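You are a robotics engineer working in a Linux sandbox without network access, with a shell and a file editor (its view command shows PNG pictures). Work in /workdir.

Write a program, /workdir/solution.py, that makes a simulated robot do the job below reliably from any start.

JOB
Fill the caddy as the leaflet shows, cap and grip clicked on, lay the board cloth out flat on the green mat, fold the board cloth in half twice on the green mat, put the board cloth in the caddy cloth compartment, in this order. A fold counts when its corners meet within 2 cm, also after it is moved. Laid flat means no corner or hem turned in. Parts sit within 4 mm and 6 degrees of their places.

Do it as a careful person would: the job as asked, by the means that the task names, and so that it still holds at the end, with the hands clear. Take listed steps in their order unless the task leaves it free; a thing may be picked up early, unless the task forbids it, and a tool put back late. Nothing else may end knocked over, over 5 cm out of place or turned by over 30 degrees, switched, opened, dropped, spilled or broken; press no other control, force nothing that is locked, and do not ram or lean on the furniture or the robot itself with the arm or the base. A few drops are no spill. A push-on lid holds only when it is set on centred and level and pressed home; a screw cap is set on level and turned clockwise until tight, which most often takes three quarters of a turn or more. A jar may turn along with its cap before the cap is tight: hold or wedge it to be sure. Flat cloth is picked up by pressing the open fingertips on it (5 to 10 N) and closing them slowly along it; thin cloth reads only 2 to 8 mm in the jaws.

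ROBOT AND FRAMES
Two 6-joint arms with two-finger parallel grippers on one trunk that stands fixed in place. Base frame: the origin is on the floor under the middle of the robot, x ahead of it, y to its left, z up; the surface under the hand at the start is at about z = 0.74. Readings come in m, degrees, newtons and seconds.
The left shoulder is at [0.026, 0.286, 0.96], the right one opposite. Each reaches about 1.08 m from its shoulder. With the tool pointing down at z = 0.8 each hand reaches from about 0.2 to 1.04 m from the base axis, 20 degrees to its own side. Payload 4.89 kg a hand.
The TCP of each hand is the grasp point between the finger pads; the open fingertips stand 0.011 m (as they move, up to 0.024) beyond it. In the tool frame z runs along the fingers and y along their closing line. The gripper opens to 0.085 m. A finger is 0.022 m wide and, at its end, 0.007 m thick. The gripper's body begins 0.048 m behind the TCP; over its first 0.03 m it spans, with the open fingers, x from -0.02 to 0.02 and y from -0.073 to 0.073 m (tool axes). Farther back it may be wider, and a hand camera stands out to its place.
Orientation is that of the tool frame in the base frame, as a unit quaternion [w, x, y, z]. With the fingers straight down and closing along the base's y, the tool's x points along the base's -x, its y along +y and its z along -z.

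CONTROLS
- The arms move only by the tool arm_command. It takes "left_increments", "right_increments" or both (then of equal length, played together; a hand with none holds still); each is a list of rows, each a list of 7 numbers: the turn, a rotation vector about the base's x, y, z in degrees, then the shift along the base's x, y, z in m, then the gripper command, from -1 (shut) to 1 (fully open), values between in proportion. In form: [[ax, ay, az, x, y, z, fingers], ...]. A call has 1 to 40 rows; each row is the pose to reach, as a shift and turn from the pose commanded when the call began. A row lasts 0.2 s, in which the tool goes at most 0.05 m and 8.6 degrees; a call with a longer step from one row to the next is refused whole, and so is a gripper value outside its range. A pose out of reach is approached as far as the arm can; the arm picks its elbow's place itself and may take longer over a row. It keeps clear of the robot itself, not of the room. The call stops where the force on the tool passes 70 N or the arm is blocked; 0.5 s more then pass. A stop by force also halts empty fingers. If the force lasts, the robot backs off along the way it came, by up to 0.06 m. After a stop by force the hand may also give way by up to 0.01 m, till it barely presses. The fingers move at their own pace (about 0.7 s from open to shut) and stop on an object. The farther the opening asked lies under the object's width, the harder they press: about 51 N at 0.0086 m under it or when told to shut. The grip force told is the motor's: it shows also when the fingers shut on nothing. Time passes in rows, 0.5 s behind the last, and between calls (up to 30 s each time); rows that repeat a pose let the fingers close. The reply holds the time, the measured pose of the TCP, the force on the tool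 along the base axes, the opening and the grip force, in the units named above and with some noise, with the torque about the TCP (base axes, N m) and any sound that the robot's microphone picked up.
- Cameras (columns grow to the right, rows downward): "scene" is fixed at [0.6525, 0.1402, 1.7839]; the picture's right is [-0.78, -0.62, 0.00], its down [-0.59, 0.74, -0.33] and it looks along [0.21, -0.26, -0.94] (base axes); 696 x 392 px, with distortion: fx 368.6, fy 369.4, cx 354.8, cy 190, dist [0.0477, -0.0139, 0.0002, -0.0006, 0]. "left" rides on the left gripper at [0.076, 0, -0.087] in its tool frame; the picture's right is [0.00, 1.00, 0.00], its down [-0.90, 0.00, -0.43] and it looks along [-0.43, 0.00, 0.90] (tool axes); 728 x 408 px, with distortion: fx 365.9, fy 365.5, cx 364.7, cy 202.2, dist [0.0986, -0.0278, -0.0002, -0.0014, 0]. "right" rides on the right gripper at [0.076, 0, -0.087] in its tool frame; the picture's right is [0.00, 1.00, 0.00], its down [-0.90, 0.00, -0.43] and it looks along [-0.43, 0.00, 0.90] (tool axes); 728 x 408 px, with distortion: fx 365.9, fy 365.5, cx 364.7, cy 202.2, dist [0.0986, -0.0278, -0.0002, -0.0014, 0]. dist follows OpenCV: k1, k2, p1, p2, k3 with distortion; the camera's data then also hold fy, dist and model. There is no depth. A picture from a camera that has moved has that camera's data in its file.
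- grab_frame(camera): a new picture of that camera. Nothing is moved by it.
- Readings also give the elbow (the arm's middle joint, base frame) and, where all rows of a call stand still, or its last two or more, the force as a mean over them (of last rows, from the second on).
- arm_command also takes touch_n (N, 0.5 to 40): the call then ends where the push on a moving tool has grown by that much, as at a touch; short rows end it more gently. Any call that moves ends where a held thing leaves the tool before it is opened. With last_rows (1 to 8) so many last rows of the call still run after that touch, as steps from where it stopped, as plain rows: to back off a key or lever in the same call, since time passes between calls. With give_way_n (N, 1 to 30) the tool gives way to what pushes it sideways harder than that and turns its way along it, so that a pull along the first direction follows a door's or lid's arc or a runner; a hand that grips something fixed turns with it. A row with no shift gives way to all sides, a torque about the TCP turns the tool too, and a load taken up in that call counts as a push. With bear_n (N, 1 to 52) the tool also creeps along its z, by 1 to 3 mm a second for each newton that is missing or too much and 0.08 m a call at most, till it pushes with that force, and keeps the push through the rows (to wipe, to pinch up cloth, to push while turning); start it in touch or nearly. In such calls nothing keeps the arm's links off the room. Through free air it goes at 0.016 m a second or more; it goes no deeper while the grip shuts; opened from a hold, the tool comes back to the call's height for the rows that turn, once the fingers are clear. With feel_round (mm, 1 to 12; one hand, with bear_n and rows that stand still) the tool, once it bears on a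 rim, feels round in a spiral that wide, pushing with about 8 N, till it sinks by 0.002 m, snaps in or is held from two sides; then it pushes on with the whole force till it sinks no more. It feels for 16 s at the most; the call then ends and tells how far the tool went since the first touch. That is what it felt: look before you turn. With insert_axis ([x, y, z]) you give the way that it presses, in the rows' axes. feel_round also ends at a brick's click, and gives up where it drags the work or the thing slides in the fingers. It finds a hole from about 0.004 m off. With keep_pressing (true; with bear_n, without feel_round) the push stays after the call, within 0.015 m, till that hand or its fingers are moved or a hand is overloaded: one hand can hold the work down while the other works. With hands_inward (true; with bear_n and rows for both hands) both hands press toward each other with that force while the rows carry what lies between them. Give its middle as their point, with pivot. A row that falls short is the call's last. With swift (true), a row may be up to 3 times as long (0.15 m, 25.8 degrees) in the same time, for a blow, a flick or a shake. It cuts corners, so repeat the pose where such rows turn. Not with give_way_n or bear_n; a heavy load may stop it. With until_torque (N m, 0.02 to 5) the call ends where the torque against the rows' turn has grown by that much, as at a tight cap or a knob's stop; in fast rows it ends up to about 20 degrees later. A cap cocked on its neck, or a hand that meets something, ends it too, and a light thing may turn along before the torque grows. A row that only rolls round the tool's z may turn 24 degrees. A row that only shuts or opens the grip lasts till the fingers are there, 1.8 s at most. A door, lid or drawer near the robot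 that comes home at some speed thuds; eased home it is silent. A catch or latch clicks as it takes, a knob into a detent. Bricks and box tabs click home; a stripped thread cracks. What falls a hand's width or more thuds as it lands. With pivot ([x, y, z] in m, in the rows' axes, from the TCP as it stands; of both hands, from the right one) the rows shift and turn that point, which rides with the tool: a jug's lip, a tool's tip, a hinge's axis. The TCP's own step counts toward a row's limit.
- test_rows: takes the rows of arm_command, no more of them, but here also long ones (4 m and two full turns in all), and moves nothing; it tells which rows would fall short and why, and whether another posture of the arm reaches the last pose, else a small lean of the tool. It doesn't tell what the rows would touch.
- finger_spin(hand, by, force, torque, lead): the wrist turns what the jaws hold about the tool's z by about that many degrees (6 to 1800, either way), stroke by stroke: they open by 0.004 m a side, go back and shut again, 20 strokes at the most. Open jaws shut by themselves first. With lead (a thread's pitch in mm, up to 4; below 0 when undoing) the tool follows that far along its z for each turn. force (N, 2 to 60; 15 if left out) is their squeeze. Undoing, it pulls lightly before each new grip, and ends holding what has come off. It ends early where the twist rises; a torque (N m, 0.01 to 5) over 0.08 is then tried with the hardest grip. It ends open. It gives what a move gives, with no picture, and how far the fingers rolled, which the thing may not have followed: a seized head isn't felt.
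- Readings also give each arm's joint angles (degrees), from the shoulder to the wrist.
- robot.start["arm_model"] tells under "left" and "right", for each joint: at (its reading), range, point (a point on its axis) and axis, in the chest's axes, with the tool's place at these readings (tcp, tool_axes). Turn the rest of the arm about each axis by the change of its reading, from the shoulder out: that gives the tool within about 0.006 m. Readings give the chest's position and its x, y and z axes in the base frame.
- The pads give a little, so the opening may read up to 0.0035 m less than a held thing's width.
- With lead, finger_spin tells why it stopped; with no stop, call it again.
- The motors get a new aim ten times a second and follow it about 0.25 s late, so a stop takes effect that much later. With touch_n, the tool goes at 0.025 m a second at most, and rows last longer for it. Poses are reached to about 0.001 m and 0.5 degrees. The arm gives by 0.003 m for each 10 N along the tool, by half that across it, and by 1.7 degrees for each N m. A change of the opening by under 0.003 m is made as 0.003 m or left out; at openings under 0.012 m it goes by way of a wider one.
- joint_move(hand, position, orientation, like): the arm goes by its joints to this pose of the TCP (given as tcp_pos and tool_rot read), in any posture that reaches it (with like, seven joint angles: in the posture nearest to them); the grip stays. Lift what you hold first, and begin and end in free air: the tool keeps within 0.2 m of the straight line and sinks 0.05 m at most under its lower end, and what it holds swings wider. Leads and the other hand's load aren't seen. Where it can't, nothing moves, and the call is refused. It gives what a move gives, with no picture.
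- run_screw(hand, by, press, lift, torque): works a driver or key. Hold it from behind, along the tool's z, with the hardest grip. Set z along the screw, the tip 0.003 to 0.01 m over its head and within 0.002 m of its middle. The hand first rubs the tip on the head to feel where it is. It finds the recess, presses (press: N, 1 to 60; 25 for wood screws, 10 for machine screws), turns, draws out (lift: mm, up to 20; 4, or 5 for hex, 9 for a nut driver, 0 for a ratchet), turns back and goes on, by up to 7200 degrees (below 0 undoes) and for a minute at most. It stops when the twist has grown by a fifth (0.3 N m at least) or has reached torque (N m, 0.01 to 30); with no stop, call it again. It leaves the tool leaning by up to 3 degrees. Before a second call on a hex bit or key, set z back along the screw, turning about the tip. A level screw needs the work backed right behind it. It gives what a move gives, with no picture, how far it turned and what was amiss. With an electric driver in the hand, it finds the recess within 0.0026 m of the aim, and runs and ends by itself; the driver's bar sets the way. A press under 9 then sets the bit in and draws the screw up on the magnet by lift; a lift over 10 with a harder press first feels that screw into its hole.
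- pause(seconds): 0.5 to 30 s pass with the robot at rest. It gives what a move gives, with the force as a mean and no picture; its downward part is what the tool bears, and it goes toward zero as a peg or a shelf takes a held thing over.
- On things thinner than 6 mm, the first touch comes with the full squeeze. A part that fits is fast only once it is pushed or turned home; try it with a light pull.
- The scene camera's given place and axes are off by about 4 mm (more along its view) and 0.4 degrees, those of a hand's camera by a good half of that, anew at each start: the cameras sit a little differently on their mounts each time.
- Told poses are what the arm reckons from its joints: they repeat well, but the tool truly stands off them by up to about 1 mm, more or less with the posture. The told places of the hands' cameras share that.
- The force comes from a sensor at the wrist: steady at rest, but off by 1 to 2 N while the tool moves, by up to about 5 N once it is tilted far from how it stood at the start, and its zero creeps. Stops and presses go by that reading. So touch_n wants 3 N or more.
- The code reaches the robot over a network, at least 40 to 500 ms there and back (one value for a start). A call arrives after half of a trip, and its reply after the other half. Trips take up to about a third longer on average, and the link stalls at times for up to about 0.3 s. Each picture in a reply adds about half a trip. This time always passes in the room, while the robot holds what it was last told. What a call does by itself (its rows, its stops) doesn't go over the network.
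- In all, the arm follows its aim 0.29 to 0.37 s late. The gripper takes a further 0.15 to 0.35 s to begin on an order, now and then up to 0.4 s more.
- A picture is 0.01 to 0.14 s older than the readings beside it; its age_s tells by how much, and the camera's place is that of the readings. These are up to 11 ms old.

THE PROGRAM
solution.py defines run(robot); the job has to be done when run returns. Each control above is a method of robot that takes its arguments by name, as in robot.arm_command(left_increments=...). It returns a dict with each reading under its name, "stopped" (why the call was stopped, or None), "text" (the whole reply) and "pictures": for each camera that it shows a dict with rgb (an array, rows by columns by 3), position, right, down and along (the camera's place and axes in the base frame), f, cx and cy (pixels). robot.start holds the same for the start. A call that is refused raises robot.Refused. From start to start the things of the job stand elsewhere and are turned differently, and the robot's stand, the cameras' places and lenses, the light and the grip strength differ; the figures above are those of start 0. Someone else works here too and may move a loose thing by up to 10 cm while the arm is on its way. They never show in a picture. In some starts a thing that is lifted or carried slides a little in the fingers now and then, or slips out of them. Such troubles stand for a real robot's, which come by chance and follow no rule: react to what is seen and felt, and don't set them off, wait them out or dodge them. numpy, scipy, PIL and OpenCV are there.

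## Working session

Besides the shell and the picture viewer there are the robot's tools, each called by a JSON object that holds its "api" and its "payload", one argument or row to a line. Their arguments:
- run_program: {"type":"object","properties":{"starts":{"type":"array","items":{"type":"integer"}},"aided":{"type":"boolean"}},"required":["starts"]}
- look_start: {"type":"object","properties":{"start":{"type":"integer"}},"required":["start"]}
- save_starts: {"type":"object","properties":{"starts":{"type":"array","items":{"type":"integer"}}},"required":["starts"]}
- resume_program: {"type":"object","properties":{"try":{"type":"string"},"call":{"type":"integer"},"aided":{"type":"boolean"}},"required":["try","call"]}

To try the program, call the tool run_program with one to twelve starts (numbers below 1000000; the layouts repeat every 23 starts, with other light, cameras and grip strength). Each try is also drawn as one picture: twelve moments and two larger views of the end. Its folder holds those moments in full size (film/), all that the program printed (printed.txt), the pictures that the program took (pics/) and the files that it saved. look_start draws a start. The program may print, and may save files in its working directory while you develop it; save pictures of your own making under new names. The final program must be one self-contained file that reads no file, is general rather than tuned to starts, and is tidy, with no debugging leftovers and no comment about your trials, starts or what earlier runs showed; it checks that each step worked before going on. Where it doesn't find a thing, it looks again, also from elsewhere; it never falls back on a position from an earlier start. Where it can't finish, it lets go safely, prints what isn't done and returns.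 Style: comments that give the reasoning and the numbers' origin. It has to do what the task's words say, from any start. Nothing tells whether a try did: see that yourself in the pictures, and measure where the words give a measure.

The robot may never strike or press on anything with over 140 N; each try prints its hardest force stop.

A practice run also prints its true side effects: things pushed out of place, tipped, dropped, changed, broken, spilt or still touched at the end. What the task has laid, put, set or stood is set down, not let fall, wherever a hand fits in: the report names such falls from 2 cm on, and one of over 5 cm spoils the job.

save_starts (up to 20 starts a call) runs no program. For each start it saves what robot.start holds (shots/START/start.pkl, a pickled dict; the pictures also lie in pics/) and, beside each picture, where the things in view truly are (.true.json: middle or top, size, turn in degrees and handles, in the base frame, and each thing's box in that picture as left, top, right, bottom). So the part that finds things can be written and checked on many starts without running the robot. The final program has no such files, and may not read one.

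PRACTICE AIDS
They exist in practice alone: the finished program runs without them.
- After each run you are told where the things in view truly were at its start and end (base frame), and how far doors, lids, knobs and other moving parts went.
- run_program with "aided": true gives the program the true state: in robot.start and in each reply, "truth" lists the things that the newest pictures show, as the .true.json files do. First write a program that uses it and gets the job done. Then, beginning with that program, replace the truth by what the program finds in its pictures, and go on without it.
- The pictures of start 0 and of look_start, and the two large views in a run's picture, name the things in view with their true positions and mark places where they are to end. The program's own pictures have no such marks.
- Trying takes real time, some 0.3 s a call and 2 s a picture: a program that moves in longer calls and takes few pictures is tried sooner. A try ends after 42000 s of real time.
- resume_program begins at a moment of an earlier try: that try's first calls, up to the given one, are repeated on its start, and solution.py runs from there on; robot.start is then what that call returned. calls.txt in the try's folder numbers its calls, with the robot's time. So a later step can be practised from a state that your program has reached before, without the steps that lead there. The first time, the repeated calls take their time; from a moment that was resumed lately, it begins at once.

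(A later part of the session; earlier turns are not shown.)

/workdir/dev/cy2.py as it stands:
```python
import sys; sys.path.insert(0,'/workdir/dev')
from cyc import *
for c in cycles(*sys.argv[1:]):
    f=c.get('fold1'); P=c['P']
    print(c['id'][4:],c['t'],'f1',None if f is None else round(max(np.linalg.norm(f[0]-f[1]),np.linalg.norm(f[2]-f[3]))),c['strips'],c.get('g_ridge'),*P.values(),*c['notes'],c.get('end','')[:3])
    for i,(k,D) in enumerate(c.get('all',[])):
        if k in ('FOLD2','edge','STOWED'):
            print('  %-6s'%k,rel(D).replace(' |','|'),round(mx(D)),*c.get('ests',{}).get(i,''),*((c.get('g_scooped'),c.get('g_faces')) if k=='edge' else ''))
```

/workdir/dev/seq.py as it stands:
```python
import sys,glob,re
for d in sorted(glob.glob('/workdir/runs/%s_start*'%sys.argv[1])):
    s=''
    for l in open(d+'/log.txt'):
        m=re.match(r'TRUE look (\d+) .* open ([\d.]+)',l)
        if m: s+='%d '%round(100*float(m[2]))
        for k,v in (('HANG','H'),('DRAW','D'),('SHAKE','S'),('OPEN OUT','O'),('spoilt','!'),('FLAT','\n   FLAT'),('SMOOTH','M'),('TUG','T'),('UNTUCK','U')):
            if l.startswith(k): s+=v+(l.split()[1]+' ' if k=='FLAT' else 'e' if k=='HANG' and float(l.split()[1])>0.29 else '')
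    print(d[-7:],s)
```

{"api": "run_program", "payload": {
  "starts": [131,132,134,135,136,137,140,141,143,144,145,146],
  "aided": true
}}

```text
start 131: the program ran to its end; ended at 432 s after 221 calls; force stops 0; side effects: care pen green is still touched; picture: runs/100_start131/film.png
truly, at the start (base frame, m): kit caddy middle [0.861, -0.049, 0.76], turned -146.0 degrees; kit pen middle [0.945, -0.428, 0.812], turned -90.0 degrees; kit pen middle [0.945, -0.336, 0.812], turned -90.0 degrees; kit pen middle [0.945, -0.474, 0.812], turned -90.0 degrees; kit pen middle [0.945, -0.382, 0.812], turned -90.0 degrees; cleaner bottle middle [1.096, -0.428, 0.798], turned 85.0 degrees; eraser pad middle [0.708, -0.369, 0.751], turned -89.0 degrees; spray cap middle [1.03, -0.331, 0.755], turned 135.0 degrees; eraser grip middle [0.734, -0.497, 0.751], turned -98.0 degrees; board cloth middle [0.871, 0.356, 0.758], its own corners [[0.759, 0.333, 0.741], [0.866, 0.318, 0.742], [0.961, 0.454, 0.743], [0.857, 0.277, 0.741]], 26% lying open; green mat top [0.835, 0.108, 0.742], turned -90.0 degrees; caddy cloth compartment top [0.832, -0.006, 0.747], turned -146.0 degrees
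truly, at the end (base frame, m): kit caddy middle [0.803, -0.068, 0.76], turned -147.0 degrees; kit pen middle [0.945, -0.136, 0.813], turned -51.0 degrees; kit pen middle [0.915, -0.155, 0.813], turned -14.0 degrees; kit pen middle [0.886, -0.175, 0.813], turned -53.0 degrees; kit pen middle [0.56, -0.45, 1.015], turned 91.0 degrees; cleaner bottle middle [0.798, -0.196, 0.804], turned 100.0 degrees; eraser pad middle [0.877, -0.117, 0.784], turned -146.0 degrees; spray cap middle [0.798, -0.197, 0.852], turned 144.0 degrees; eraser grip middle [0.877, -0.117, 0.799], turned -146.0 degrees; board cloth middle [0.871, 0.356, 0.758], its own corners [[0.759, 0.333, 0.741], [0.866, 0.318, 0.742], [0.961, 0.454, 0.743], [0.857, 0.277, 0.741]], 26% lying open; green mat top [0.835, 0.108, 0.742], turned -90.0 degrees; caddy cloth compartment top [0.775, -0.024, 0.746], turned -147.0 degrees
NOT IN PLACE bottle
   found bottle [ 0.7977 -0.1955  0.7453] 1.0000
MOVED cap False
SLIPPED green pen 379.9000 [ 0.8542 -0.1948  1.0157]
   found green pen [ 0.9416 -0.2988  0.7465] 0.3139
Not done: filling the caddy, because there is no room to set the green pen down.

start 132: the program ran to its end; ended at 1721 s after 693 calls; force stops 0; side effects: none; picture: runs/100_start132/film.png
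truly, at the start (base frame, m): kit caddy middle [0.802, -0.192, 0.759], turned -113.0 degrees; kit pen middle [0.945, -0.478, 0.812], turned -90.0 degrees; kit pen middle [0.945, -0.386, 0.812], turned -90.0 degrees; kit pen middle [0.945, -0.524, 0.812], turned -90.0 degrees; kit pen middle [0.945, -0.432, 0.812], turned -90.0 degrees; cleaner bottle middle [0.94, -0.602, 0.798], turned -160.0 degrees; eraser pad middle [0.636, -0.46, 0.751], turned 87.0 degrees; spray cap middle [0.831, -0.431, 0.755], turned -4.0 degrees; eraser grip middle [0.78, -0.587, 0.751], turned 138.0 degrees; board cloth middle [0.86, 0.245, 0.763], its own corners [[0.778, 0.173, 0.745], [0.845, 0.239, 0.741], [0.872, 0.368, 0.742], [0.866, 0.179, 0.743]], 19% lying open; green mat top [0.835, 0.058, 0.742], turned -90.0 degrees; caddy cloth compartment top [0.755, -0.171, 0.745], turned -113.0 degrees
truly, at the end (base frame, m): kit caddy middle [0.754, -0.299, 0.758], turned -90.0 degrees; kit pen middle [0.888, -0.217, 0.812], turned -22.0 degrees; kit pen middle [0.888, -0.252, 0.812], turned 38.0 degrees; kit pen middle [0.889, -0.288, 0.812], turned 6.0 degrees; kit pen middle [0.889, -0.324, 0.812], turned 1.0 degrees; cleaner bottle middle [0.859, -0.372, 0.803], turned -117.0 degrees; eraser pad middle [0.836, -0.265, 0.782], turned 90.0 degrees; spray cap middle [0.859, -0.372, 0.851], turned 29.0 degrees; eraser grip middle [0.836, -0.265, 0.797], turned -90.0 degrees; board cloth middle [0.658, 0.056, 0.731], its own corners [[0.788, -0.095, 0.743], [0.568, -0.085, 0.661], [0.559, 0.201, 0.671], [0.789, 0.191, 0.758]], 78% lying open; green mat top [0.835, 0.058, 0.742], turned -90.0 degrees; caddy cloth compartment top [0.702, -0.299, 0.744], turned -90.0 degrees
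DONE filling the caddy 297
Not done: spreading, folding and stowing the cloth, because time cap.

start 134: the program ran to its end; ended at 1906 s after 808 calls; force stops 0; side effects: none; picture: runs/100_start134/film.png
truly, at the start (base frame, m): kit caddy middle [0.745, -0.111, 0.76], turned -170.0 degrees; kit pen middle [0.945, -0.428, 0.812], turned -90.0 degrees; kit pen middle [0.945, -0.336, 0.812], turned -90.0 degrees; kit pen middle [0.945, -0.474, 0.812], turned -90.0 degrees; kit pen middle [0.945, -0.382, 0.812], turned -90.0 degrees; cleaner bottle middle [0.865, -0.376, 0.798], turned -69.0 degrees; eraser pad middle [1.04, -0.467, 0.751], turned -120.0 degrees; spray cap middle [0.687, -0.394, 0.755], turned 105.0 degrees; eraser grip middle [0.77, -0.488, 0.751], turned 153.0 degrees; board cloth middle [0.833, 0.367, 0.76], its own corners [[0.729, 0.318, 0.741], [0.835, 0.364, 0.741], [0.917, 0.474, 0.741], [0.836, 0.306, 0.741]], 22% lying open; green mat top [0.835, 0.108, 0.742], turned -90.0 degrees; caddy cloth compartment top [0.735, -0.06, 0.746], turned -170.0 degrees
truly, at the end (base frame, m): kit caddy middle [0.754, -0.294, 0.758], turned -90.0 degrees; kit pen middle [0.888, -0.211, 0.812], turned 5.0 degrees; kit pen middle [0.888, -0.247, 0.812], turned 37.0 degrees; kit pen middle [0.889, -0.283, 0.812], turned 8.0 degrees; kit pen middle [0.888, -0.32, 0.812], turned 2.0 degrees; cleaner bottle middle [0.859, -0.368, 0.803], turned 25.0 degrees; eraser pad middle [0.836, -0.259, 0.782], turned -90.0 degrees; spray cap middle [0.859, -0.368, 0.851], turned -162.0 degrees; eraser grip middle [0.836, -0.259, 0.797], turned -90.0 degrees; board cloth middle [0.757, 0.163, 0.749], its own corners [[0.83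, 0.215, 0.749], [0.814, 0.226, 0.748], [0.814, 0.232, 0.743], [0.828, 0.231, 0.746]], 23% lying open; green mat top [0.835, 0.108, 0.742], turned -90.0 degrees; caddy cloth compartment top [0.702, -0.294, 0.744], turned -90.0 degrees
DONE filling the caddy 300
Not done: spreading, folding and stowing the cloth, because time cap.

start 135: the program ran to its end; ended at 1733 s after 668 calls; force stops 0; side effects: none; picture: runs/100_start135/film.png
truly, at the start (base frame, m): kit caddy middle [0.876, -0.032, 0.76], turned -152.0 degrees; kit pen middle [0.945, -0.428, 0.812], turned -90.0 degrees; kit pen middle [0.945, -0.336, 0.812], turned -90.0 degrees; kit pen middle [0.945, -0.474, 0.812], turned -90.0 degrees; kit pen middle [0.945, -0.382, 0.812], turned -90.0 degrees; cleaner bottle middle [1.022, -0.536, 0.798], turned -98.0 degrees; eraser pad middle [0.681, -0.345, 0.751], turned 91.0 degrees; spray cap middle [0.875, -0.475, 0.755], turned 24.0 degrees; eraser grip middle [0.797, -0.384, 0.751], turned 154.0 degrees; board cloth middle [0.835, 0.378, 0.76], its own corners [[0.767, 0.287, 0.741], [0.861, 0.357, 0.741], [0.846, 0.514, 0.741], [0.879, 0.317, 0.75]], 21% lying open; green mat top [0.835, 0.108, 0.742], turned -90.0 degrees; caddy cloth compartment top [0.852, 0.015, 0.747], turned -152.0 degrees
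truly, at the end (base frame, m): kit caddy middle [0.753, -0.292, 0.758], turned -89.0 degrees; kit pen middle [0.885, -0.207, 0.812], turned 3.0 degrees; kit pen middle [0.886, -0.244, 0.812], turned 39.0 degrees; kit pen middle [0.886, -0.28, 0.812], turned 2.0 degrees; kit pen middle [0.887, -0.316, 0.812], turned -8.0 degrees; cleaner bottle middle [0.858, -0.364, 0.803], turned -5.0 degrees; eraser pad middle [0.834, -0.256, 0.782], turned 90.0 degrees; spray cap middle [0.858, -0.364, 0.851], turned 111.0 degrees; eraser grip middle [0.834, -0.256, 0.797], turned -89.0 degrees; board cloth middle [0.81, 0.11, 0.744], its own corners [[0.96, -0.038, 0.749], [0.962, 0.254, 0.743], [0.664, 0.259, 0.745], [0.664, -0.036, 0.748]], 98% lying open; green mat top [0.835, 0.108, 0.742], turned -90.0 degrees; caddy cloth compartment top [0.701, -0.293, 0.744], turned -89.0 degrees
DONE filling the caddy 355
Not done: spreading, folding and stowing the cloth, because time cap.

start 136: the program ran to its end; ended at 214 s after 99 calls; force stops 0; side effects: none; picture: runs/100_start136/film.png
truly, at the start (base frame, m): kit caddy middle [0.804, -0.158, 0.759], turned -97.0 degrees; kit pen middle [0.945, -0.478, 0.812], turned -90.0 degrees; kit pen middle [0.945, -0.386, 0.812], turned -90.0 degrees; kit pen middle [0.945, -0.524, 0.812], turned -90.0 degrees; kit pen middle [0.945, -0.432, 0.812], turned -90.0 degrees; cleaner bottle middle [1.039, -0.176, 0.798], turned 113.0 degrees; eraser pad middle [0.782, -0.405, 0.751], turned 174.0 degrees; spray cap middle [0.745, -0.338, 0.755], turned -43.0 degrees; eraser grip middle [0.836, -0.644, 0.751], turned -23.0 degrees; board cloth middle [0.867, 0.278, 0.762], its own corners [[0.743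, 0.261, 0.743], [0.884, 0.273, 0.741], [0.904, 0.383, 0.741], [0.884, 0.178, 0.749]], 21% lying open; green mat top [0.835, 0.058, 0.742], turned -90.0 degrees; caddy cloth compartment top [0.753, -0.151, 0.746], turned -97.0 degrees
truly, at the end (base frame, m): kit caddy middle [0.78, -0.16, 0.759], turned -99.0 degrees; kit pen middle [0.945, -0.478, 0.812], turned -90.0 degrees; kit pen middle [0.945, -0.386, 0.812], turned -90.0 degrees; kit pen middle [0.945, -0.524, 0.812], turned -90.0 degrees; kit pen middle [0.945, -0.432, 0.812], turned -90.0 degrees; cleaner bottle middle [0.872, -0.25, 0.803], turned 113.0 degrees; eraser pad middle [0.867, -0.14, 0.784], turned -99.0 degrees; spray cap middle [0.745, -0.338, 0.755], turned -43.0 degrees; eraser grip middle [0.867, -0.141, 0.799], turned 81.0 degrees; board cloth middle [0.867, 0.278, 0.762], its own corners [[0.743, 0.261, 0.743], [0.884, 0.273, 0.741], [0.904, 0.383, 0.741], [0.884, 0.178, 0.749]], 21% lying open; green mat top [0.835, 0.058, 0.742], turned -90.0 degrees; caddy cloth compartment top [0.729, -0.152, 0.746], turned -99.0 degrees
  felt bottle 7 [ 0.0033 -0.0038  0.0077] [ 1.65 -1.34  6.34] 0.0387
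NOT IN PLACE bottle
   found bottle [ 0.8724 -0.2501  0.74  ] 1.0000
Not done: filling the caddy, because there is no room to take the bottle.

start 137: the program ran to its end; ended at 1720 s after 684 calls; force stops 0; side effects: none; picture: runs/100_start137/film.png
truly, at the start (base frame, m): kit caddy middle [0.828, -0.1, 0.76], turned -70.0 degrees; kit pen middle [0.945, -0.428, 0.812], turned -90.0 degrees; kit pen middle [0.945, -0.336, 0.812], turned -90.0 degrees; kit pen middle [0.945, -0.474, 0.812], turned -90.0 degrees; kit pen middle [0.945, -0.382, 0.812], turned -90.0 degrees; cleaner bottle middle [0.842, -0.543, 0.798], turned -91.0 degrees; eraser pad middle [0.645, -0.319, 0.751], turned 151.0 degrees; spray cap middle [0.68, -0.435, 0.755], turned 51.0 degrees; eraser grip middle [0.831, -0.327, 0.751], turned -60.0 degrees; board cloth middle [0.815, 0.403, 0.761], its own corners [[0.741, 0.312, 0.744], [0.815, 0.401, 0.741], [0.82, 0.545, 0.741], [0.841, 0.337, 0.757]], 20% lying open; green mat top [0.835, 0.108, 0.742], turned -90.0 degrees; caddy cloth compartment top [0.779, -0.118, 0.745], turned -70.0 degrees
truly, at the end (base frame, m): kit caddy middle [0.756, -0.296, 0.758], turned -90.0 degrees; kit pen middle [0.89, -0.213, 0.812], turned -71.0 degrees; kit pen middle [0.89, -0.25, 0.812], turned 35.0 degrees; kit pen middle [0.89, -0.286, 0.812], turned -7.0 degrees; kit pen middle [0.89, -0.322, 0.812], turned -5.0 degrees; cleaner bottle middle [0.86, -0.371, 0.803], turned -77.0 degrees; eraser pad middle [0.838, -0.263, 0.782], turned 90.0 degrees; spray cap middle [0.86, -0.371, 0.851], turned 58.0 degrees; eraser grip middle [0.838, -0.263, 0.797], turned -90.0 degrees; board cloth middle [0.785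, 0.164, 0.751], its own corners [[0.767, 0.219, 0.752], [0.917, 0.281, 0.767], [0.784, 0.215, 0.743], [0.685, 0.003, 0.743]], 53% lying open; green mat top [0.835, 0.108, 0.742], turned -90.0 degrees; caddy cloth compartment top [0.704, -0.296, 0.744], turned -90.0 degrees
MOVED grip False
DONE filling the caddy 378
Not done: spreading, folding and stowing the cloth, because time cap.

start 140: the program ran to its end; ended at 1716 s after 727 calls; force stops 0; side effects: none; picture: runs/100_start140/film.png
truly, at the start (base frame, m): kit caddy middle [0.76, -0.118, 0.759], turned -177.0 degrees; kit pen middle [0.945, -0.428, 0.812], turned -90.0 degrees; kit pen middle [0.945, -0.336, 0.812], turned -90.0 degrees; kit pen middle [0.945, -0.474, 0.812], turned -90.0 degrees; kit pen middle [0.945, -0.382, 0.812], turned -90.0 degrees; cleaner bottle middle [0.968, -0.253, 0.798], turned -42.0 degrees; eraser pad middle [0.825, -0.399, 0.751], turned -119.0 degrees; spray cap middle [1.024, -0.455, 0.755], turned 141.0 degrees; eraser grip middle [0.737, -0.581, 0.751], turned 166.0 degrees; board cloth middle [0.87, 0.356, 0.76], its own corners [[0.759, 0.319, 0.741], [0.872, 0.333, 0.741], [0.947, 0.454, 0.741], [0.874, 0.292, 0.742]], 23% lying open; green mat top [0.835, 0.108, 0.742], turned -90.0 degrees; caddy cloth compartment top [0.758, -0.066, 0.746], turned -177.0 degrees
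truly, at the end (base frame, m): kit caddy middle [0.753, -0.295, 0.758], turned -90.0 degrees; kit pen middle [0.887, -0.213, 0.812], turned 11.0 degrees; kit pen middle [0.887, -0.249, 0.812], turned 42.0 degrees; kit pen middle [0.887, -0.286, 0.812], turned 14.0 degrees; kit pen middle [0.887, -0.321, 0.812], turned 6.0 degrees; cleaner bottle middle [0.857, -0.369, 0.803], turned 50.0 degrees; eraser pad middle [0.835, -0.26, 0.782], turned -90.0 degrees; spray cap middle [0.857, -0.369, 0.851], turned -115.0 degrees; eraser grip middle [0.835, -0.26, 0.797], turned -90.0 degrees; board cloth middle [0.796, 0.158, 0.751], its own corners [[0.923, 0.285, 0.751], [0.798, 0.161, 0.743], [0.654, 0.0, 0.743], [0.798, 0.207, 0.743]], 38% lying open; green mat top [0.835, 0.108, 0.742], turned -90.0 degrees; caddy cloth compartment top [0.701, -0.295, 0.744], turned -90.0 degrees
  felt bottle 7 [-0.004  -0.0001  0.0067] [-1.9  -0.21  4.05] 0.0387
DONE filling the caddy 291
Not done: spreading, folding and stowing the cloth, because time cap.

start 141: the program ran to its end; ended at 1741 s after 746 calls; force stops 0; side effects: none; picture: runs/100_start141/film.png
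truly, at the start (base frame, m): kit caddy middle [0.765, -0.004, 0.76], turned -161.0 degrees; kit pen middle [0.945, -0.328, 0.812], turned -90.0 degrees; kit pen middle [0.945, -0.236, 0.812], turned -90.0 degrees; kit pen middle [0.945, -0.374, 0.812], turned -90.0 degrees; kit pen middle [0.945, -0.282, 0.812], turned -90.0 degrees; cleaner bottle middle [0.837, -0.258, 0.798], turned -160.0 degrees; eraser pad middle [0.697, -0.271, 0.751], turned -45.0 degrees; spray cap middle [1.033, -0.386, 0.755], turned -31.0 degrees; eraser grip middle [0.875, -0.49, 0.751], turned -152.0 degrees; board cloth middle [0.877, 0.426, 0.759], its own corners [[0.771, 0.399, 0.741], [0.873, 0.407, 0.741], [0.978, 0.521, 0.741], [0.863, 0.364, 0.743]], 26% lying open; green mat top [0.835, 0.208, 0.742], turned -90.0 degrees; caddy cloth compartment top [0.748, 0.046, 0.746], turned -161.0 degrees
truly, at the end (base frame, m): kit caddy middle [0.755, -0.194, 0.758], turned -89.0 degrees; kit pen middle [0.888, -0.111, 0.812], turned -4.0 degrees; kit pen middle [0.889, -0.147, 0.812], turned 40.0 degrees; kit pen middle [0.889, -0.182, 0.812], turned 3.0 degrees; kit pen middle [0.89, -0.219, 0.812], turned -10.0 degrees; cleaner bottle middle [0.86, -0.267, 0.803], turned -79.0 degrees; eraser pad middle [0.836, -0.159, 0.782], turned 90.0 degrees; spray cap middle [0.86, -0.267, 0.851], turned 58.0 degrees; eraser grip middle [0.836, -0.159, 0.797], turned -90.0 degrees; board cloth middle [0.727, 0.207, 0.744], its own corners [[0.823, 0.352, 0.743], [0.819, 0.063, 0.753], [0.76, 0.057, 0.744], [0.767, 0.351, 0.746]], 60% lying open; green mat top [0.835, 0.208, 0.742], turned -90.0 degrees; caddy cloth compartment top [0.703, -0.195, 0.744], turned -89.0 degrees
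DONE filling the caddy 260
Not done: spreading, folding and stowing the cloth, because time cap.

start 143: the program ran to its end; ended at 1735 s after 695 calls; force stops 0; side effects: none; picture: runs/100_start143/film.png
truly, at the start (base frame, m): kit caddy middle [0.852, -0.216, 0.759], turned 103.0 degrees; kit pen middle [0.945, -0.528, 0.812], turned -90.0 degrees; kit pen middle [0.945, -0.436, 0.812], turned -90.0 degrees; kit pen middle [0.945, -0.574, 0.812], turned -90.0 degrees; kit pen middle [0.945, -0.482, 0.812], turned -90.0 degrees; cleaner bottle middle [0.652, -0.519, 0.798], turned 86.0 degrees; eraser pad middle [0.814, -0.468, 0.751], turned 1.0 degrees; spray cap middle [0.998, -0.539, 0.755], turned -129.0 degrees; eraser grip middle [0.866, -0.66, 0.751], turned -68.0 degrees; board cloth middle [0.836, 0.192, 0.763], its own corners [[0.731, 0.125, 0.745], [0.826, 0.184, 0.741], [0.894, 0.309, 0.743], [0.846, 0.125, 0.743]], 22% lying open; green mat top [0.835, 0.008, 0.742], turned -90.0 degrees; caddy cloth compartment top [0.903, -0.204, 0.746], turned 103.0 degrees
truly, at the end (base frame, m): kit caddy middle [0.753, -0.301, 0.758], turned -91.0 degrees; kit pen middle [0.888, -0.221, 0.812], turned 91.0 degrees; kit pen middle [0.888, -0.258, 0.812], turned 67.0 degrees; kit pen middle [0.887, -0.293, 0.812], turned 21.0 degrees; kit pen middle [0.886, -0.329, 0.812], turned 33.0 degrees; cleaner bottle middle [0.855, -0.377, 0.803], turned -77.0 degrees; eraser pad middle [0.834, -0.269, 0.782], turned -91.0 degrees; spray cap middle [0.855, -0.377, 0.851], turned 59.0 degrees; eraser grip middle [0.834, -0.269, 0.797], turned 89.0 degrees; board cloth middle [0.792, 0.145, 0.753], its own corners [[0.831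, 0.177, 0.741], [0.754, 0.253, 0.749], [0.652, 0.002, 0.761], [0.786, 0.201, 0.782]], 33% lying open; green mat top [0.835, 0.008, 0.742], turned -90.0 degrees; caddy cloth compartment top [0.701, -0.3, 0.744], turned -91.0 degrees
boxed in cap
DONE filling the caddy 289
Not done: spreading, folding and stowing the cloth, because time cap.

start 144: the program ran to its end; ended at 1718 s after 653 calls; force stops 0; side effects: none; picture: runs/100_start144/film.png
truly, at the start (base frame, m): kit caddy middle [0.814, -0.053, 0.76], turned -120.0 degrees; kit pen middle [0.945, -0.428, 0.812], turned -90.0 degrees; kit pen middle [0.945, -0.336, 0.812], turned -90.0 degrees; kit pen middle [0.945, -0.474, 0.812], turned -90.0 degrees; kit pen middle [0.945, -0.382, 0.812], turned -90.0 degrees; cleaner bottle middle [1.032, -0.283, 0.798], turned 111.0 degrees; eraser pad middle [1.009, -0.597, 0.751], turned -135.0 degrees; spray cap middle [0.739, -0.352, 0.755], turned 40.0 degrees; eraser grip middle [0.786, -0.541, 0.751], turned -32.0 degrees; board cloth middle [0.824, 0.338, 0.76], its own corners [[0.771, 0.249, 0.744], [0.809, 0.329, 0.741], [0.829, 0.483, 0.741], [0.876, 0.272, 0.745]], 20% lying open; green mat top [0.835, 0.108, 0.742], turned -90.0 degrees; caddy cloth compartment top [0.769, -0.026, 0.746], turned -120.0 degrees
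truly, at the end (base frame, m): kit caddy middle [0.755, -0.293, 0.758], turned -90.0 degrees; kit pen middle [0.888, -0.211, 0.812], turned -15.0 degrees; kit pen middle [0.889, -0.246, 0.812], turned 44.0 degrees; kit pen middle [0.889, -0.282, 0.812], turned -4.0 degrees; kit pen middle [0.889, -0.319, 0.812], turned -5.0 degrees; cleaner bottle middle [0.859, -0.368, 0.803], turned 147.0 degrees; eraser pad middle [0.836, -0.259, 0.782], turned -90.0 degrees; spray cap middle [0.859, -0.368, 0.851], turned 77.0 degrees; eraser grip middle [0.836, -0.259, 0.797], turned 90.0 degrees; board cloth middle [0.714, 0.079, 0.756], its own corners [[0.738, 0.074, 0.768], [0.691, 0.203, 0.785], [0.782, 0.183, 0.747], [0.779, 0.047, 0.753]], 28% lying open; green mat top [0.835, 0.108, 0.742], turned -90.0 degrees; caddy cloth compartment top [0.703, -0.293, 0.744], turned -90.0 degrees
NOT IN PLACE bottle
   found bottle [ 0.8318 -0.2119  0.7464] 1.0000
DONE filling the caddy 424
Not done: spreading, folding and stowing the cloth, because time cap.

start 145: the program ran to its end; ended at 1746 s after 684 calls; force stops 0; side effects: none; picture: runs/100_start145/film.png
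truly, at the start (base frame, m): kit caddy middle [0.852, -0.168, 0.758], turned 89.0 degrees; kit pen middle [0.945, -0.428, 0.812], turned -90.0 degrees; kit pen middle [0.945, -0.336, 0.812], turned -90.0 degrees; kit pen middle [0.945, -0.474, 0.812], turned -90.0 degrees; kit pen middle [0.945, -0.382, 0.812], turned -90.0 degrees; cleaner bottle middle [0.76, -0.556, 0.798], turned 147.0 degrees; eraser pad middle [0.667, -0.383, 0.751], turned -44.0 degrees; spray cap middle [0.872, -0.501, 0.755], turned 79.0 degrees; eraser grip middle [0.817, -0.414, 0.751], turned -89.0 degrees; board cloth middle [0.788, 0.344, 0.759], its own corners [[0.676, 0.307, 0.741], [0.779, 0.323, 0.741], [0.885, 0.449, 0.741], [0.791, 0.267, 0.744]], 26% lying open; green mat top [0.835, 0.108, 0.742], turned -90.0 degrees; caddy cloth compartment top [0.904, -0.169, 0.744], turned 89.0 degrees
truly, at the end (base frame, m): kit caddy middle [0.755, -0.29, 0.758], turned -90.0 degrees; kit pen middle [0.889, -0.208, 0.812], turned 105.0 degrees; kit pen middle [0.89, -0.244, 0.812], turned 67.0 degrees; kit pen middle [0.89, -0.279, 0.812], turned 23.0 degrees; kit pen middle [0.889, -0.315, 0.812], turned 19.0 degrees; cleaner bottle middle [0.86, -0.363, 0.803], turned 11.0 degrees; eraser pad middle [0.837, -0.255, 0.782], turned 90.0 degrees; spray cap middle [0.86, -0.363, 0.851], turned -68.0 degrees; eraser grip middle [0.837, -0.255, 0.797], turned 90.0 degrees; board cloth middle [0.777, 0.116, 0.752], its own corners [[0.754, 0.206, 0.757], [0.824, 0.237, 0.754], [0.642, 0.048, 0.743], [0.802, 0.057, 0.743]], 38% lying open; green mat top [0.835, 0.108, 0.742], turned -90.0 degrees; caddy cloth compartment top [0.703, -0.29, 0.744], turned -90.0 degrees
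DONE filling the caddy 294
Not done: spreading, folding and stowing the cloth, because time cap.

start 146: the program ran to its end; ended at 1716 s after 677 calls; force stops 0; side effects: none; picture: runs/100_start146/film.png
truly, at the start (base frame, m): kit caddy middle [0.857, -0.108, 0.76], turned -107.0 degrees; kit pen middle [0.945, -0.478, 0.812], turned -90.0 degrees; kit pen middle [0.945, -0.386, 0.812], turned -90.0 degrees; kit pen middle [0.945, -0.524, 0.812], turned -90.0 degrees; kit pen middle [0.945, -0.432, 0.812], turned -90.0 degrees; cleaner bottle middle [1.132, -0.404, 0.798], turned -61.0 degrees; eraser pad middle [0.755, -0.52, 0.751], turned 29.0 degrees; spray cap middle [1.059, -0.447, 0.755], turned 28.0 degrees; eraser grip middle [0.825, -0.339, 0.751], turned -177.0 degrees; board cloth middle [0.848, 0.242, 0.762], its own corners [[0.76, 0.172, 0.743], [0.847, 0.232, 0.742], [0.898, 0.363, 0.741], [0.854, 0.18, 0.743]], 25% lying open; green mat top [0.835, 0.058, 0.742], turned -90.0 degrees; caddy cloth compartment top [0.807, -0.093, 0.746], turned -107.0 degrees
truly, at the end (base frame, m): kit caddy middle [0.752, -0.301, 0.758], turned -90.0 degrees; kit pen middle [0.886, -0.22, 0.812], turned -29.0 degrees; kit pen middle [0.885, -0.256, 0.812], turned 50.0 degrees; kit pen middle [0.886, -0.292, 0.812], turned 5.0 degrees; kit pen middle [0.885, -0.328, 0.812], turned 1.0 degrees; cleaner bottle middle [0.856, -0.375, 0.803], turned -34.0 degrees; eraser pad middle [0.834, -0.268, 0.782], turned 90.0 degrees; spray cap middle [0.856, -0.375, 0.851], turned 52.0 degrees; eraser grip middle [0.834, -0.268, 0.797], turned -90.0 degrees; board cloth middle [0.719, 0.072, 0.748], its own corners [[0.664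, 0.212, 0.759], [0.673, 0.199, 0.763], [0.678, -0.089, 0.757], [0.86, 0.034, 0.743]], 50% lying open; green mat top [0.835, 0.058, 0.742], turned -90.0 degrees; caddy cloth compartment top [0.7, -0.3, 0.744], turned -90.0 degrees
  felt grip 7 [-0.0068  0.0048  0.0078] [-0.38 -0.79  8.01] 0.0467
MOVED caddy
NOT IN PLACE bottle
   found bottle [ 0.8553 -0.2265  0.7469] 1.0000
DONE filling the caddy 431
Not done: spreading, folding and stowing the cloth, because time cap.
```

```bash
cd /workdir/dev; sed -i "s/('SMOOTH','M'),('TUG','T'),('UNTUCK','U')/('IRON','I')/" seq.py; python3 cy2.py 100; python3 seq.py 100
```

```text
132 1006 f1 13 [0, 8] [2.3, 3.7] SPO
  FOLD2    -2  19  -7|    5  10 -10|    2 -12   4|   -6 -16  13| 41
134 592 f1 59 [] None SPO
134 716 f1 7 [0, 6] [2.4, 5.9] 0.008 SPO
  FOLD2    -4   2  -2|    3   0  -2|    5  -2   0|   -5  -2   3| 10 14 [-12, 3, 4] [156, 147]
  edge     -4   5  -1|    6  -2  -1|    7  -4   1|   -8   2   2| 16 17 [-15, 1, 1] [156, 148] [1.9, 3.2] [1.9, 0.0]
  edge     -9   5  -1|    3  -2  -1|    8  -3   0|   -1   0   2| 19 11 [-10, -4, 1] [155, 149] [1.9, 3.2] [1.9, 0.0]
  edge    -12   4   0|    2  -2   0|    7  -3   0|    3   1   0| 20 15 [1, -1, 1] [153, 148] [1.9, 3.2] [1.9, 0.0]
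134 1455 f1 33 [] None SPO
134 1596 f1 3 [0, 4] [2.4, 4.1] SPO
  FOLD2    -3  16  -1|    4  14   2|    3 -13  -1|   -5 -17   1| 33 45 [-15, -23, 5] [156, 171]
  FOLD2    -5   9  -3|    3   8   0|    3 -10   1|   -1  -8   2| 21 29 [-6, -15, 5] [154, 162]
  FOLD2    -5   4  -4|    3   7   0|    4 -10   2|   -1   0   2| 18 18 [-6, -5, 4] [154, 155]
135 545 f1 5 [0, 6] [2.4, 7.3] 0.013 SPO
  FOLD2    -4   2  -3|    2   6   0|    3  -4   0|    0  -2   4| 10 24 [1, -9, 4] [153, 157]
  edge     13   1  -2|   14   2   0|   -5  -8  -1|  -21   4   3| 35 36 [-36, 3, 1] [160, 151] [1.9, 3.2] [0.0, 1.6]
  edge      6   4  -2|   12   2  -1|   -4 -10  -1|  -14   4   4| 27 16 [-14, -13, 3] [157, 151] [1.9, 3.2] [0.0, 1.6]
  edge      2   1  -4|   10   1  -1|    0  -7  -1|  -12   6   6| 25 26 [-24, 6, 5] [155, 151] [1.9, 3.2] [0.0, 1.6]
  edge      0   1  -2|    8   2   1|    0  -8   0|   -6   4   2| 14 16 [-15, 3, 2] [149, 150] [1.9, 3.2] [0.0, 1.6]
135 1215 f1 9 [0, 0, 6] [2.4, 3.5] 0.008 SPO
  FOLD2    -5  -4  -2|    3 -10  -2|    3   4  -2|   -1  10   6| 22 20 [-5, 3, 3] [152, 157]
  edge     -2  -7  -2|    3 -11  -2|    3   5  -2|   -4  13   5| 26 24 [-8, 2, 2] [149, 160] [6.7, 4.3] None
137 650 f1 11 [] None SPO
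137 780 f1 26 [] None SPO
137 910 f1 6 [0, 6] [2.5, 3.5] SPO
  FOLD2   -12   7   1|    4   5   2|    6  -8  -2|    2  -4   0| 23 25 [-3, -15, 4] [156, 157]
  FOLD2    -6   2  -1|    4   0  -1|    2  -4   1|   -2   2   1| 10 9 [-7, 3, 2] [153, 148]
137 1382 f1 7 [4] [2.5, 3.5] 0.008 SPO
  FOLD2    -4   2  -3|    2  -2   0|    5   4   2|   -3  -4   2| 11 17 [1, 3, 4] [154, 150]
  edge      0   0  -3|    2  -1   0|    4   3   1|   -5  -2   2| 10 11 [-9, 2, 3] [148, 149] [6.0, 4.0] [0.0, 0.8]
  edge     -5   0  -3|    0  -2  -1|    5   2   1|    0   0   2| 11 8 [-7, 2, 2] [152, 150] [6.0, 4.0] [0.0, 0.8]
140 523 f1 6 [0, 4, 4] [3.8, 3.8] 0.013 LOST SPO
  FOLD2    -4   2  -3|    2  -4  -3|    4   4   0|   -2  -4   5| 11 11 [-8, -8, 4] [154, 151]
  edge      0   2  -3|   10  -6  -3|    9   0   0|  -20   4   6| 33 32 [-31, 5, 3] [152, 150] [3.8, 3.2] [1.6, 1.6]
  edge     -6   3  -2|    5  -4  -2|   14  -2  -2|  -13   4   6| 29 29 [-28, 5, 1] [159, 149] [3.8, 3.2] [1.6, 1.6]
  edge    -11   4  -2|    2  -4  -2|   15  -1  -2|   -5   2   6| 26 24 [-23, 5, 1] [161, 150] [3.8, 3.2] [1.6, 1.6]
  edge    -19   4  -2|    2  -4  -2|   18  -2  -1|   -1   2   5| 37 20 [-20, 3, 1] [161, 150] [3.8, 3.2] [1.6, 1.6]
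140 1041 f1 9 [0, 0, 4] [2.6, 3.5] 0.008 SPO
  FOLD2    -6 -14   0|    4  -2   0|    3   6   0|   -1   8   2| 23 16 [-3, 4, 5] [154, 152]
  edge      2 -16   0|   10  -7   0|    8   1   0|  -20  23   0| 45 45 [-26, 1, 0] [151, 170] [5.1, 4.8] None
  edge     -2 -16   0|    6  -6   0|    6   2   0|  -11  22   0| 39 43 [1, -19, 1] [153, 168] [5.1, 4.8] None
  edge     -1 -20   0|    7 -10   0|    7   2   0|  -14  28   0| 51 59 [1, -24, 1] [154, 176] [5.1, 4.8] None
  edge      0 -23   0|    8 -12   0|    8   3   0|  -16  33   0| 59 69 [0, -28, 0] [155, 182] [5.1, 4.8] None
140 1537 f1 7 [0, 6] [1.9, 2.6] SPO
  FOLD2    16  90   0|  -19 -58   0|  -14-116   0|   16  84   2| 208
141 475 f1 2 [0, 4] [2.5, 3.9] 0.008 SPO
  FOLD2    -5   4  -2|    1   0   0|    4   1   0|    1  -4   2| 11 19 [1, -10, 2] [155, 147]
  edge     -1   1  -2|    1  -1  -1|    1   1   1|   -1  -1   3| 5 7 [0, 1, 1] [148, 146] [6.4, 3.1] [0.0, 0.0]
141 943 f1 9 [0, 0, 5] [2.5, 3.9] 0.008 SPO
  FOLD2    -5   5  -2|    2   2  -2|    5  -2   0|   -2  -4   4| 12 12 [-9, -10, 2] [154, 153]
  edge      0  -2  -3|    4   2  -1|    6   0   0|   -9   0   3| 15 16 [-16, 1, 1] [151, 148] [2.8, 1.1] [0.0, 0.0]
  edge     -6  -1  -2|    2   1  -2|    4   0   0|    0  -1   4| 10 8 [-6, 2, 2] [149, 148] [2.8, 1.1] [0.0, 0.0]
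141 1575 f1 3 [0, 8] [2.8, 3.9] SPO
143 517 f1 5 [0, 6] [2.7, 4.1] 0.013 ACC
  FOLD2    -4  -1  -3|    2  -3  -2|    4   4   1|    0  -1   5| 10 13 [-6, -5, 4] [153, 152]
  edge      2  -3  -3|    8  -5  -3|    8   0   1|  -20   7   5| 31 31 [-28, 8, 4] [150, 156] [4.4, 4.8] [2.7, 3.2]
  edge     -3  -1  -3|    7  -5  -3|    7   0   1|  -11   6   5| 23 21 [-18, 7, 5] [152, 153] [4.4, 4.8] [2.7, 3.2]
  edge    -11   2  -3|    8  -6  -3|   10  -2   0|   -6   6   6| 21 18 [-16, 7, 4] [155, 151] [4.4, 4.8] [2.7, 3.2]
  edge    -15   2  -2|    4  -6  -2|   10   0   0|    2   4   6| 25 11 [-8, 4, 4] [154, 150] [4.4, 4.8] [2.7, 3.2]
  STOWED   -1  -1   2|   -5  -5   2|   -3   0  -2|    9   7  -2| 19 22 [2, -5, 7] [155, 154]
143 1248 f1 5 [0, 7] [3.2, 4.1] 0.013 SPO
  FOLD2   -18 -12  -1|    6   6  -1|    7   2   0|    4   3   3| 30 13 [0, 0, 5] [152, 148]
  edge     -6  -2  -1|    6   0  -1|    6  -4   0|   -6   6   2| 17 15 [-12, 5, 2] [157, 152] [2.0, 3.6] [3.2, 3.2]
  STOWED    6   1   1|  -10  -5   2|   -6  -3  -2|   12   8  -1| 26 25 [-14, -7, 2] [163, 154]
144 672 f1 4 [0, 4] [4.5, 3.6] 0.013 SPO
  FOLD2   -16 -27  -4|    4   6  -4|    6   8  -4|    6  14  13| 50 18 [0, 4, 16] [154, 151]
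  edge     -1  -5  -2|    0  -1  -1|    2   3  -1|   -1   3   3| 9 10 [1, 1, 1] [149, 151] [4.5, 2.0] [0.0, 2.0]
144 1178 f1 12 [] None SPO
144 1310 f1 4 [0, 4] [2.8, 3.6] 0.013 SPO
  FOLD2    -4   0  -2|    1   2   0|    3  -3   0|    0   0   2| 8 18 [1, 1, 0] [153, 153]
  edge      1  -2  -2|    1   2  -1|   -1  -1   1|    0   0   3| 5 8 [1, 1, 1] [147, 152] [4.5, 2.5] [0.0, 0.0]
145 483 f1 5 [0, 6] [2.2, 3.7] SPO
  FOLD2    -6 -14  -2|    2   8  -2|    4   5   0|    2   2   4| 23 16 [1, -7, 3] [153, 150]
145 1188 f1 25 [0, 6] [2.2, 3.7] 0.013 SPO
  FOLD2   -15 -16  -4|    8   4  -4|    8   6  -3|    0   4  12| 32 16 [-10, 1, 13] [155, 153]
  edge    -12 -10  -4|    9   3  -4|    8   2  -2|   -6   4  12| 25 19 [-18, 3, 3] [154, 153] [2.2, 5.9] [0.0, 1.9]
  edge    -18  -9  -5|   10   2  -5|   10   2  -3|   -2   4  12| 29 18 [-16, 4, 7] [154, 152] [2.2, 5.9] [0.0, 1.9]
  edge    -23  -8  -4|    8   3  -4|    9   2  -3|    5   4  12| 34 13 [-7, 5, 8] [150, 150] [2.2, 5.9] [0.0, 1.9]
146 1565 f1 14 [] None SPO
tart131 
tart132 19 O39 !40 S29 S35 S37 S34 S41 H65 H73 73 H80 80 H78 78 D100 I100 H77 77 D98 I99 
   FLAT1006 51 27 27 S33 S35 S40 H49 H46 H76 76 H77 77 D100 I100 H77 77 H80 80 D98 H78 78 
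tart134 22 O56 H73 H76 76 H78 78 D100 I100 
   FLAT592 53 53 53 H78 78 D100 
   FLAT716 52 26 25 27 27 27 26 26 S31 S38 H!40 H36 S34 S40 H52 H77 77 H77 77 D100 
   FLAT1455 49 49 H79 79 D98 I98 
   FLAT1596 51 28 28 27 27 25 25 23 23 
tart135 21 O45 H72 72 D100 
   FLAT545 51 27 26 28 28 27 28 27 27 S41 H45 H73 H76 76 D99 I99 
   FLAT1215 51 27 27 27 27 S37 He44 H67 H85 H76 76 D98 
tart136 
tart137 20 O20 S40 He49 H75 75 D98 98 
   FLAT650 50 50 H77 77 D100 100 
   FLAT780 51 51 H77 77 D100 
   FLAT910 51 27 27 27 25 24 22 22 S36 He51 H77 77 D100 100 
   FLAT1382 51 26 26 26 26 26 S54 H!53 
tart140 23 O58 H79 H77 77 D100 I100 
   FLAT523 52 27 27 27 27 27 28 39 39 H74 74 H75 75 D100 I100 
   FLAT1041 52 27 27 27 28 28 28 28 S36 He55 55 H77 77 H79 79 D100 
   FLAT1537 51 33 33 S38 
tart141 26 O62 H77 H77 77 D100 
   FLAT475 51 26 25 25 25 S40 H50 50 H75 75 H78 78 D100 
   FLAT943 51 27 27 27 26 27 S36 S43 H50 H46 H50 H77 77 H77 77 D100 
   FLAT1575 51 48 H60 
tart143 22 O60 H76 H77 77 D100 
   FLAT517 51 26 26 26 26 28 27 27 27 27 S22 S25 S32 S46 H78 H73 73 H72 72 D99 I99 
   FLAT1248 50 25 24 23 22 26 26 27 27 27 S30 S32 S33 
tart144 20 O64 H74 H77 77 D100 
   FLAT672 52 25 25 25 25 S46 H52 H77 77 H78 78 D100 
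   FLAT1178 50 50 H78 78 D100 
   FLAT1310 51 26 25 25 26 S21 S19 S22 S28 
tart145 26 O68 H74 74 D100 
   FLAT483 52 26 26 26 26 29 29 S!19 19 S32 S34 S32 S38 H57 H74 74 H77 77 H76 76 D100 
   FLAT1188 49 27 26 26 27 26 26 S38 H!26 S32 S31 S38 H!38 
tart146 25 !30 S38 He42 42 He38 He37 37 He32 32 He30 30 30 He27 27 He25 25 He39 39 He36 36 He29 29 S30 He37 37 S30 He44 H76 H76 76 D98 I98 
   FLAT1565 51 51 H52 H!50 
```

```bash
cd /workdir; awk '/^FLAT 475/,/SPOILT/' runs/100_start141/log.txt | cut -c1-210 | grep -v "line\|TRUE bared" | tail -48; diff <(sed -n '/def pull_to_edge/,/def stow/p' dev/src_093/f_cloth.py) <(sed -n '/def pull_to_edge/,/def stow/p' src/f_cloth.py)
```

```text
  pic v071_left 521.2000
  strip [0.84   0.2075] 0.0040
  pinched [('left', [0.8468, 0.2072, 0.7499], 0.0025)]
  ridge 0.0025
  pic v072_left 529.1000
TRUE ridge 529 [[0.846, 0.074, 0.743], [0.849, 0.337, 0.743], [0.85, 0.337, 0.745], [0.847, 0.075, 0.744]] open 0.4800 top 0.7660 pairs [2, 2, 262, 262, 263, 263]
  regrip 0.0039 [-0.27  0.79  0.58]
  pic v073_left 544.0000
TRUE regrip 544 [[0.846, 0.075, 0.743], [0.849, 0.337, 0.743], [0.849, 0.338, 0.744], [0.847, 0.076, 0.744]] open 0.4800 top 0.7640 pairs [1, 2, 261, 262, 262, 263]
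  pinched [('right', [0.714, 0.208, 0.7479], 0.0025)]
  pic v074_left 556.2000
TRUE pinched 556 [[0.843, 0.074, 0.743], [0.844, 0.338, 0.743], [0.842, 0.34, 0.744], [0.835, 0.076, 0.745]] open 0.4500 top 0.7630 pairs [3, 8, 262, 264, 264, 266]
  pic v075_left 564.6000
TRUE turned 565 [[0.934, 0.27, 0.838], [0.93, 0.267, 0.834], [0.926, 0.271, 0.839], [0.931, 0.263, 0.84]] open 0.0900 top 0.9650 pairs [6, 7, 8, 8, 8, 9]
  pic v076_left 570.8000
TRUE laid 571 [[0.822, 0.336, 0.746], [0.819, 0.335, 0.745], [0.813, 0.339, 0.743], [0.819, 0.331, 0.748]] open 0.2500 top 0.7700 pairs [3, 5, 6, 7, 10, 11]
  pic v077_left 583.7000
TRUE look 584 [[0.822, 0.336, 0.746], [0.819, 0.335, 0.745], [0.813, 0.339, 0.743], [0.819, 0.331, 0.748]] open 0.2600 top 0.7620 pairs [3, 5, 6, 7, 10, 11]
  seen area 0.0218 quad [[0.674, 0.192], [0.67, 0.338], [0.825, 0.337], [0.823, 0.193]] sides [145 154 144 149] missing [4 3 4 2]
TRUE FOLD2 584 [[0.822, 0.336, 0.746], [0.819, 0.335, 0.745], [0.813, 0.339, 0.743], [0.819, 0.331, 0.748]] open 0.2600 top 0.7620 pairs [3, 5, 6, 7, 10, 11]
  pic v078_left 592.6000
  pic v079_left 594.3000
  corner [0.8244 0.3297 0.746 ] 0.7147429 [[0.824, 0.334], [0.822, 0.336], [0.815, 0.34]]
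VIEW 78 left 0.7420 [0.8247 0.3371 0.74  ]
FOLD2 594 est 19 [  1 -10   2] [155 147] true 11
  scooped [0.0064, 0.0031]
  pic v080_left 612.3000
TRUE scooped 612 [[0.824, 0.337, 0.745], [0.821, 0.335, 0.744], [0.813, 0.339, 0.743], [0.821, 0.334, 0.747]] open 0.2300 top 0.7620 pairs [3, 4, 5, 9, 10, 11]
  pic v081_left 633.2000
TRUE look 633 [[0.707, 0.336, 0.746], [0.707, 0.334, 0.744], [0.705, 0.336, 0.743], [0.705, 0.334, 0.748]] open 0.2500 top 0.7560 pairs [3, 3, 3, 4, 4, 5]
  seen area 0.0211 quad [[0.563, 0.194], [0.563, 0.336], [0.71, 0.336], [0.71, 0.19]] sides [142 147 146 147] missing [1 2 3 1]
PICK slack 0.0080
  pic v082_left 634.6000
TRUE look 635 [[0.707, 0.336, 0.746], [0.707, 0.334, 0.744], [0.705, 0.336, 0.743], [0.705, 0.334, 0.748]] open 0.2500 top 0.7560 pairs [3, 3, 3, 4, 4, 5]
  seen area 0.0212 quad [[0.563, 0.194], [0.563, 0.336], [0.71, 0.336], [0.711, 0.19]] sides [142 147 146 148] missing [1 2 3 1]
TRUE edge 635 [[0.707, 0.336, 0.746], [0.707, 0.334, 0.744], [0.705, 0.336, 0.743], [0.705, 0.334, 0.748]] open 0.2500 top 0.7560 pairs [3, 3, 3, 4, 4, 5]
  pic v083_left 643.3000
  pic v084_left 645.0000
  corner [0.7099 0.3374 0.745 ] 0.8913044 [[0.709, 0.335], [0.708, 0.337], [0.708, 0.337]]
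VIEW 83 left 0.7420 [0.71   0.3362 0.74  ]
edge 645 est 7 [0 1 1] [148 146] true 5
  pic v085_right 654.8000
  check caddy match 0.97 views 2.32 [0.7 1.5 0. ] 0.3
   ! 664.8000 left hand out of reach, approached as far as the arm can: row 7 (row 7: the arm would meet the robot's body; short by 0.015 m and 2.0 degrees)
  pic v086_left 674.2000
TRUE faces 674 [[0.707, 0.336, 0.746], [0.707, 0.334, 0.744], [0.705, 0.336, 0.743], [0.705, 0.334, 0.748]] open 0.2600 top 0.7560 pairs [3, 3, 3, 4, 4, 5]
  faces [0.0, 0.0] [array([2.11, 3.11, 3.16]), array([-1.14, -1.14, -2.18])]
SPOILT
8,10c8,9
<         spin = bearing(quad[NEAR_LEFT] - quad[NEAR_RIGHT]) - 90
<         inside, tilt = pick('inside', 0.018, 0.022), pick('tilt', 2, 7)
<         pair, gap, ahead = Pair.abreast(0.118, 90, 8), inside + 0.01, at(heading(spin), 0)
---
>         spin, tilt, inside, gap = bearing(quad[NEAR_LEFT] - quad[NEAR_RIGHT]) - 90, 7, 0.022, 0.032
>         pair, ahead = Pair.abreast(0.118, 90, 8), at(heading(spin), 0)
16c15
<                   {hand: gap * (1 - shares) for hand in HANDS}, bear_n=4, insert_axis=DOWN)
---
>                   {hand: gap * (1 - shares) for hand in HANDS}, **self.pressing(4))
19,21c18,19
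<         self.carry(pair.ways([(x, y, z + 0.004, tilt, spin), (TABLE_EDGE - 0.011, y, z + 0.002, tilt)]), step=0.012, hold=1)
<         self.truth('pulled', LEFT)  #DBG
<         shares = np.minimum(np.arange(1, 8) / 5, 1)
---
>         if all(map(self.holding, HANDS)):
>             arms.go(pair.ways([(x, y, z + 0.004, tilt, spin), (TABLE_EDGE - 0.011, y, z + 0.002, tilt)]), step=0.012, hold=1)
24,26c22,24
<         arms.go({hand: (arms.pos(hand) + 0.12 * UP, None) for hand in HANDS})
<         self.look([0.62, y], 0.3, TABLE + 0.003)
<         dbg('EDGE', np.round(self.truth('edge') or [], 3)[-1:], self.seen.quad[:2].round(3).tolist())  #DBG
---
>         target = [self.fingertips(LEFT)[0] + 0.055, y]
>         self.rise(*HANDS)
>         self.look(target, 0.3, MAT_Z + 0.004)
28c26
<     def take_spine(self, pair, y, clamp=35):
---
>     def take_spine(self, pair):
30c28
<         arms, x = self.arms, TABLE_EDGE - 0.005
---
>         arms, x, y = self.arms, TABLE_EDGE - 0.005, self.seen.quad[:2, 1].mean() - 0.005
35c33
<         arms.go(pair.poses(x + 0.006, y, 0.758, clamp), step=0.01, hold=1)
---
>         arms.go(pair.poses(x + 0.006, y, 0.756, 60), step=0.01, hold=1)
38a37,38
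>         if not all(map(self.holding, HANDS)):
>             raise Spoilt
```

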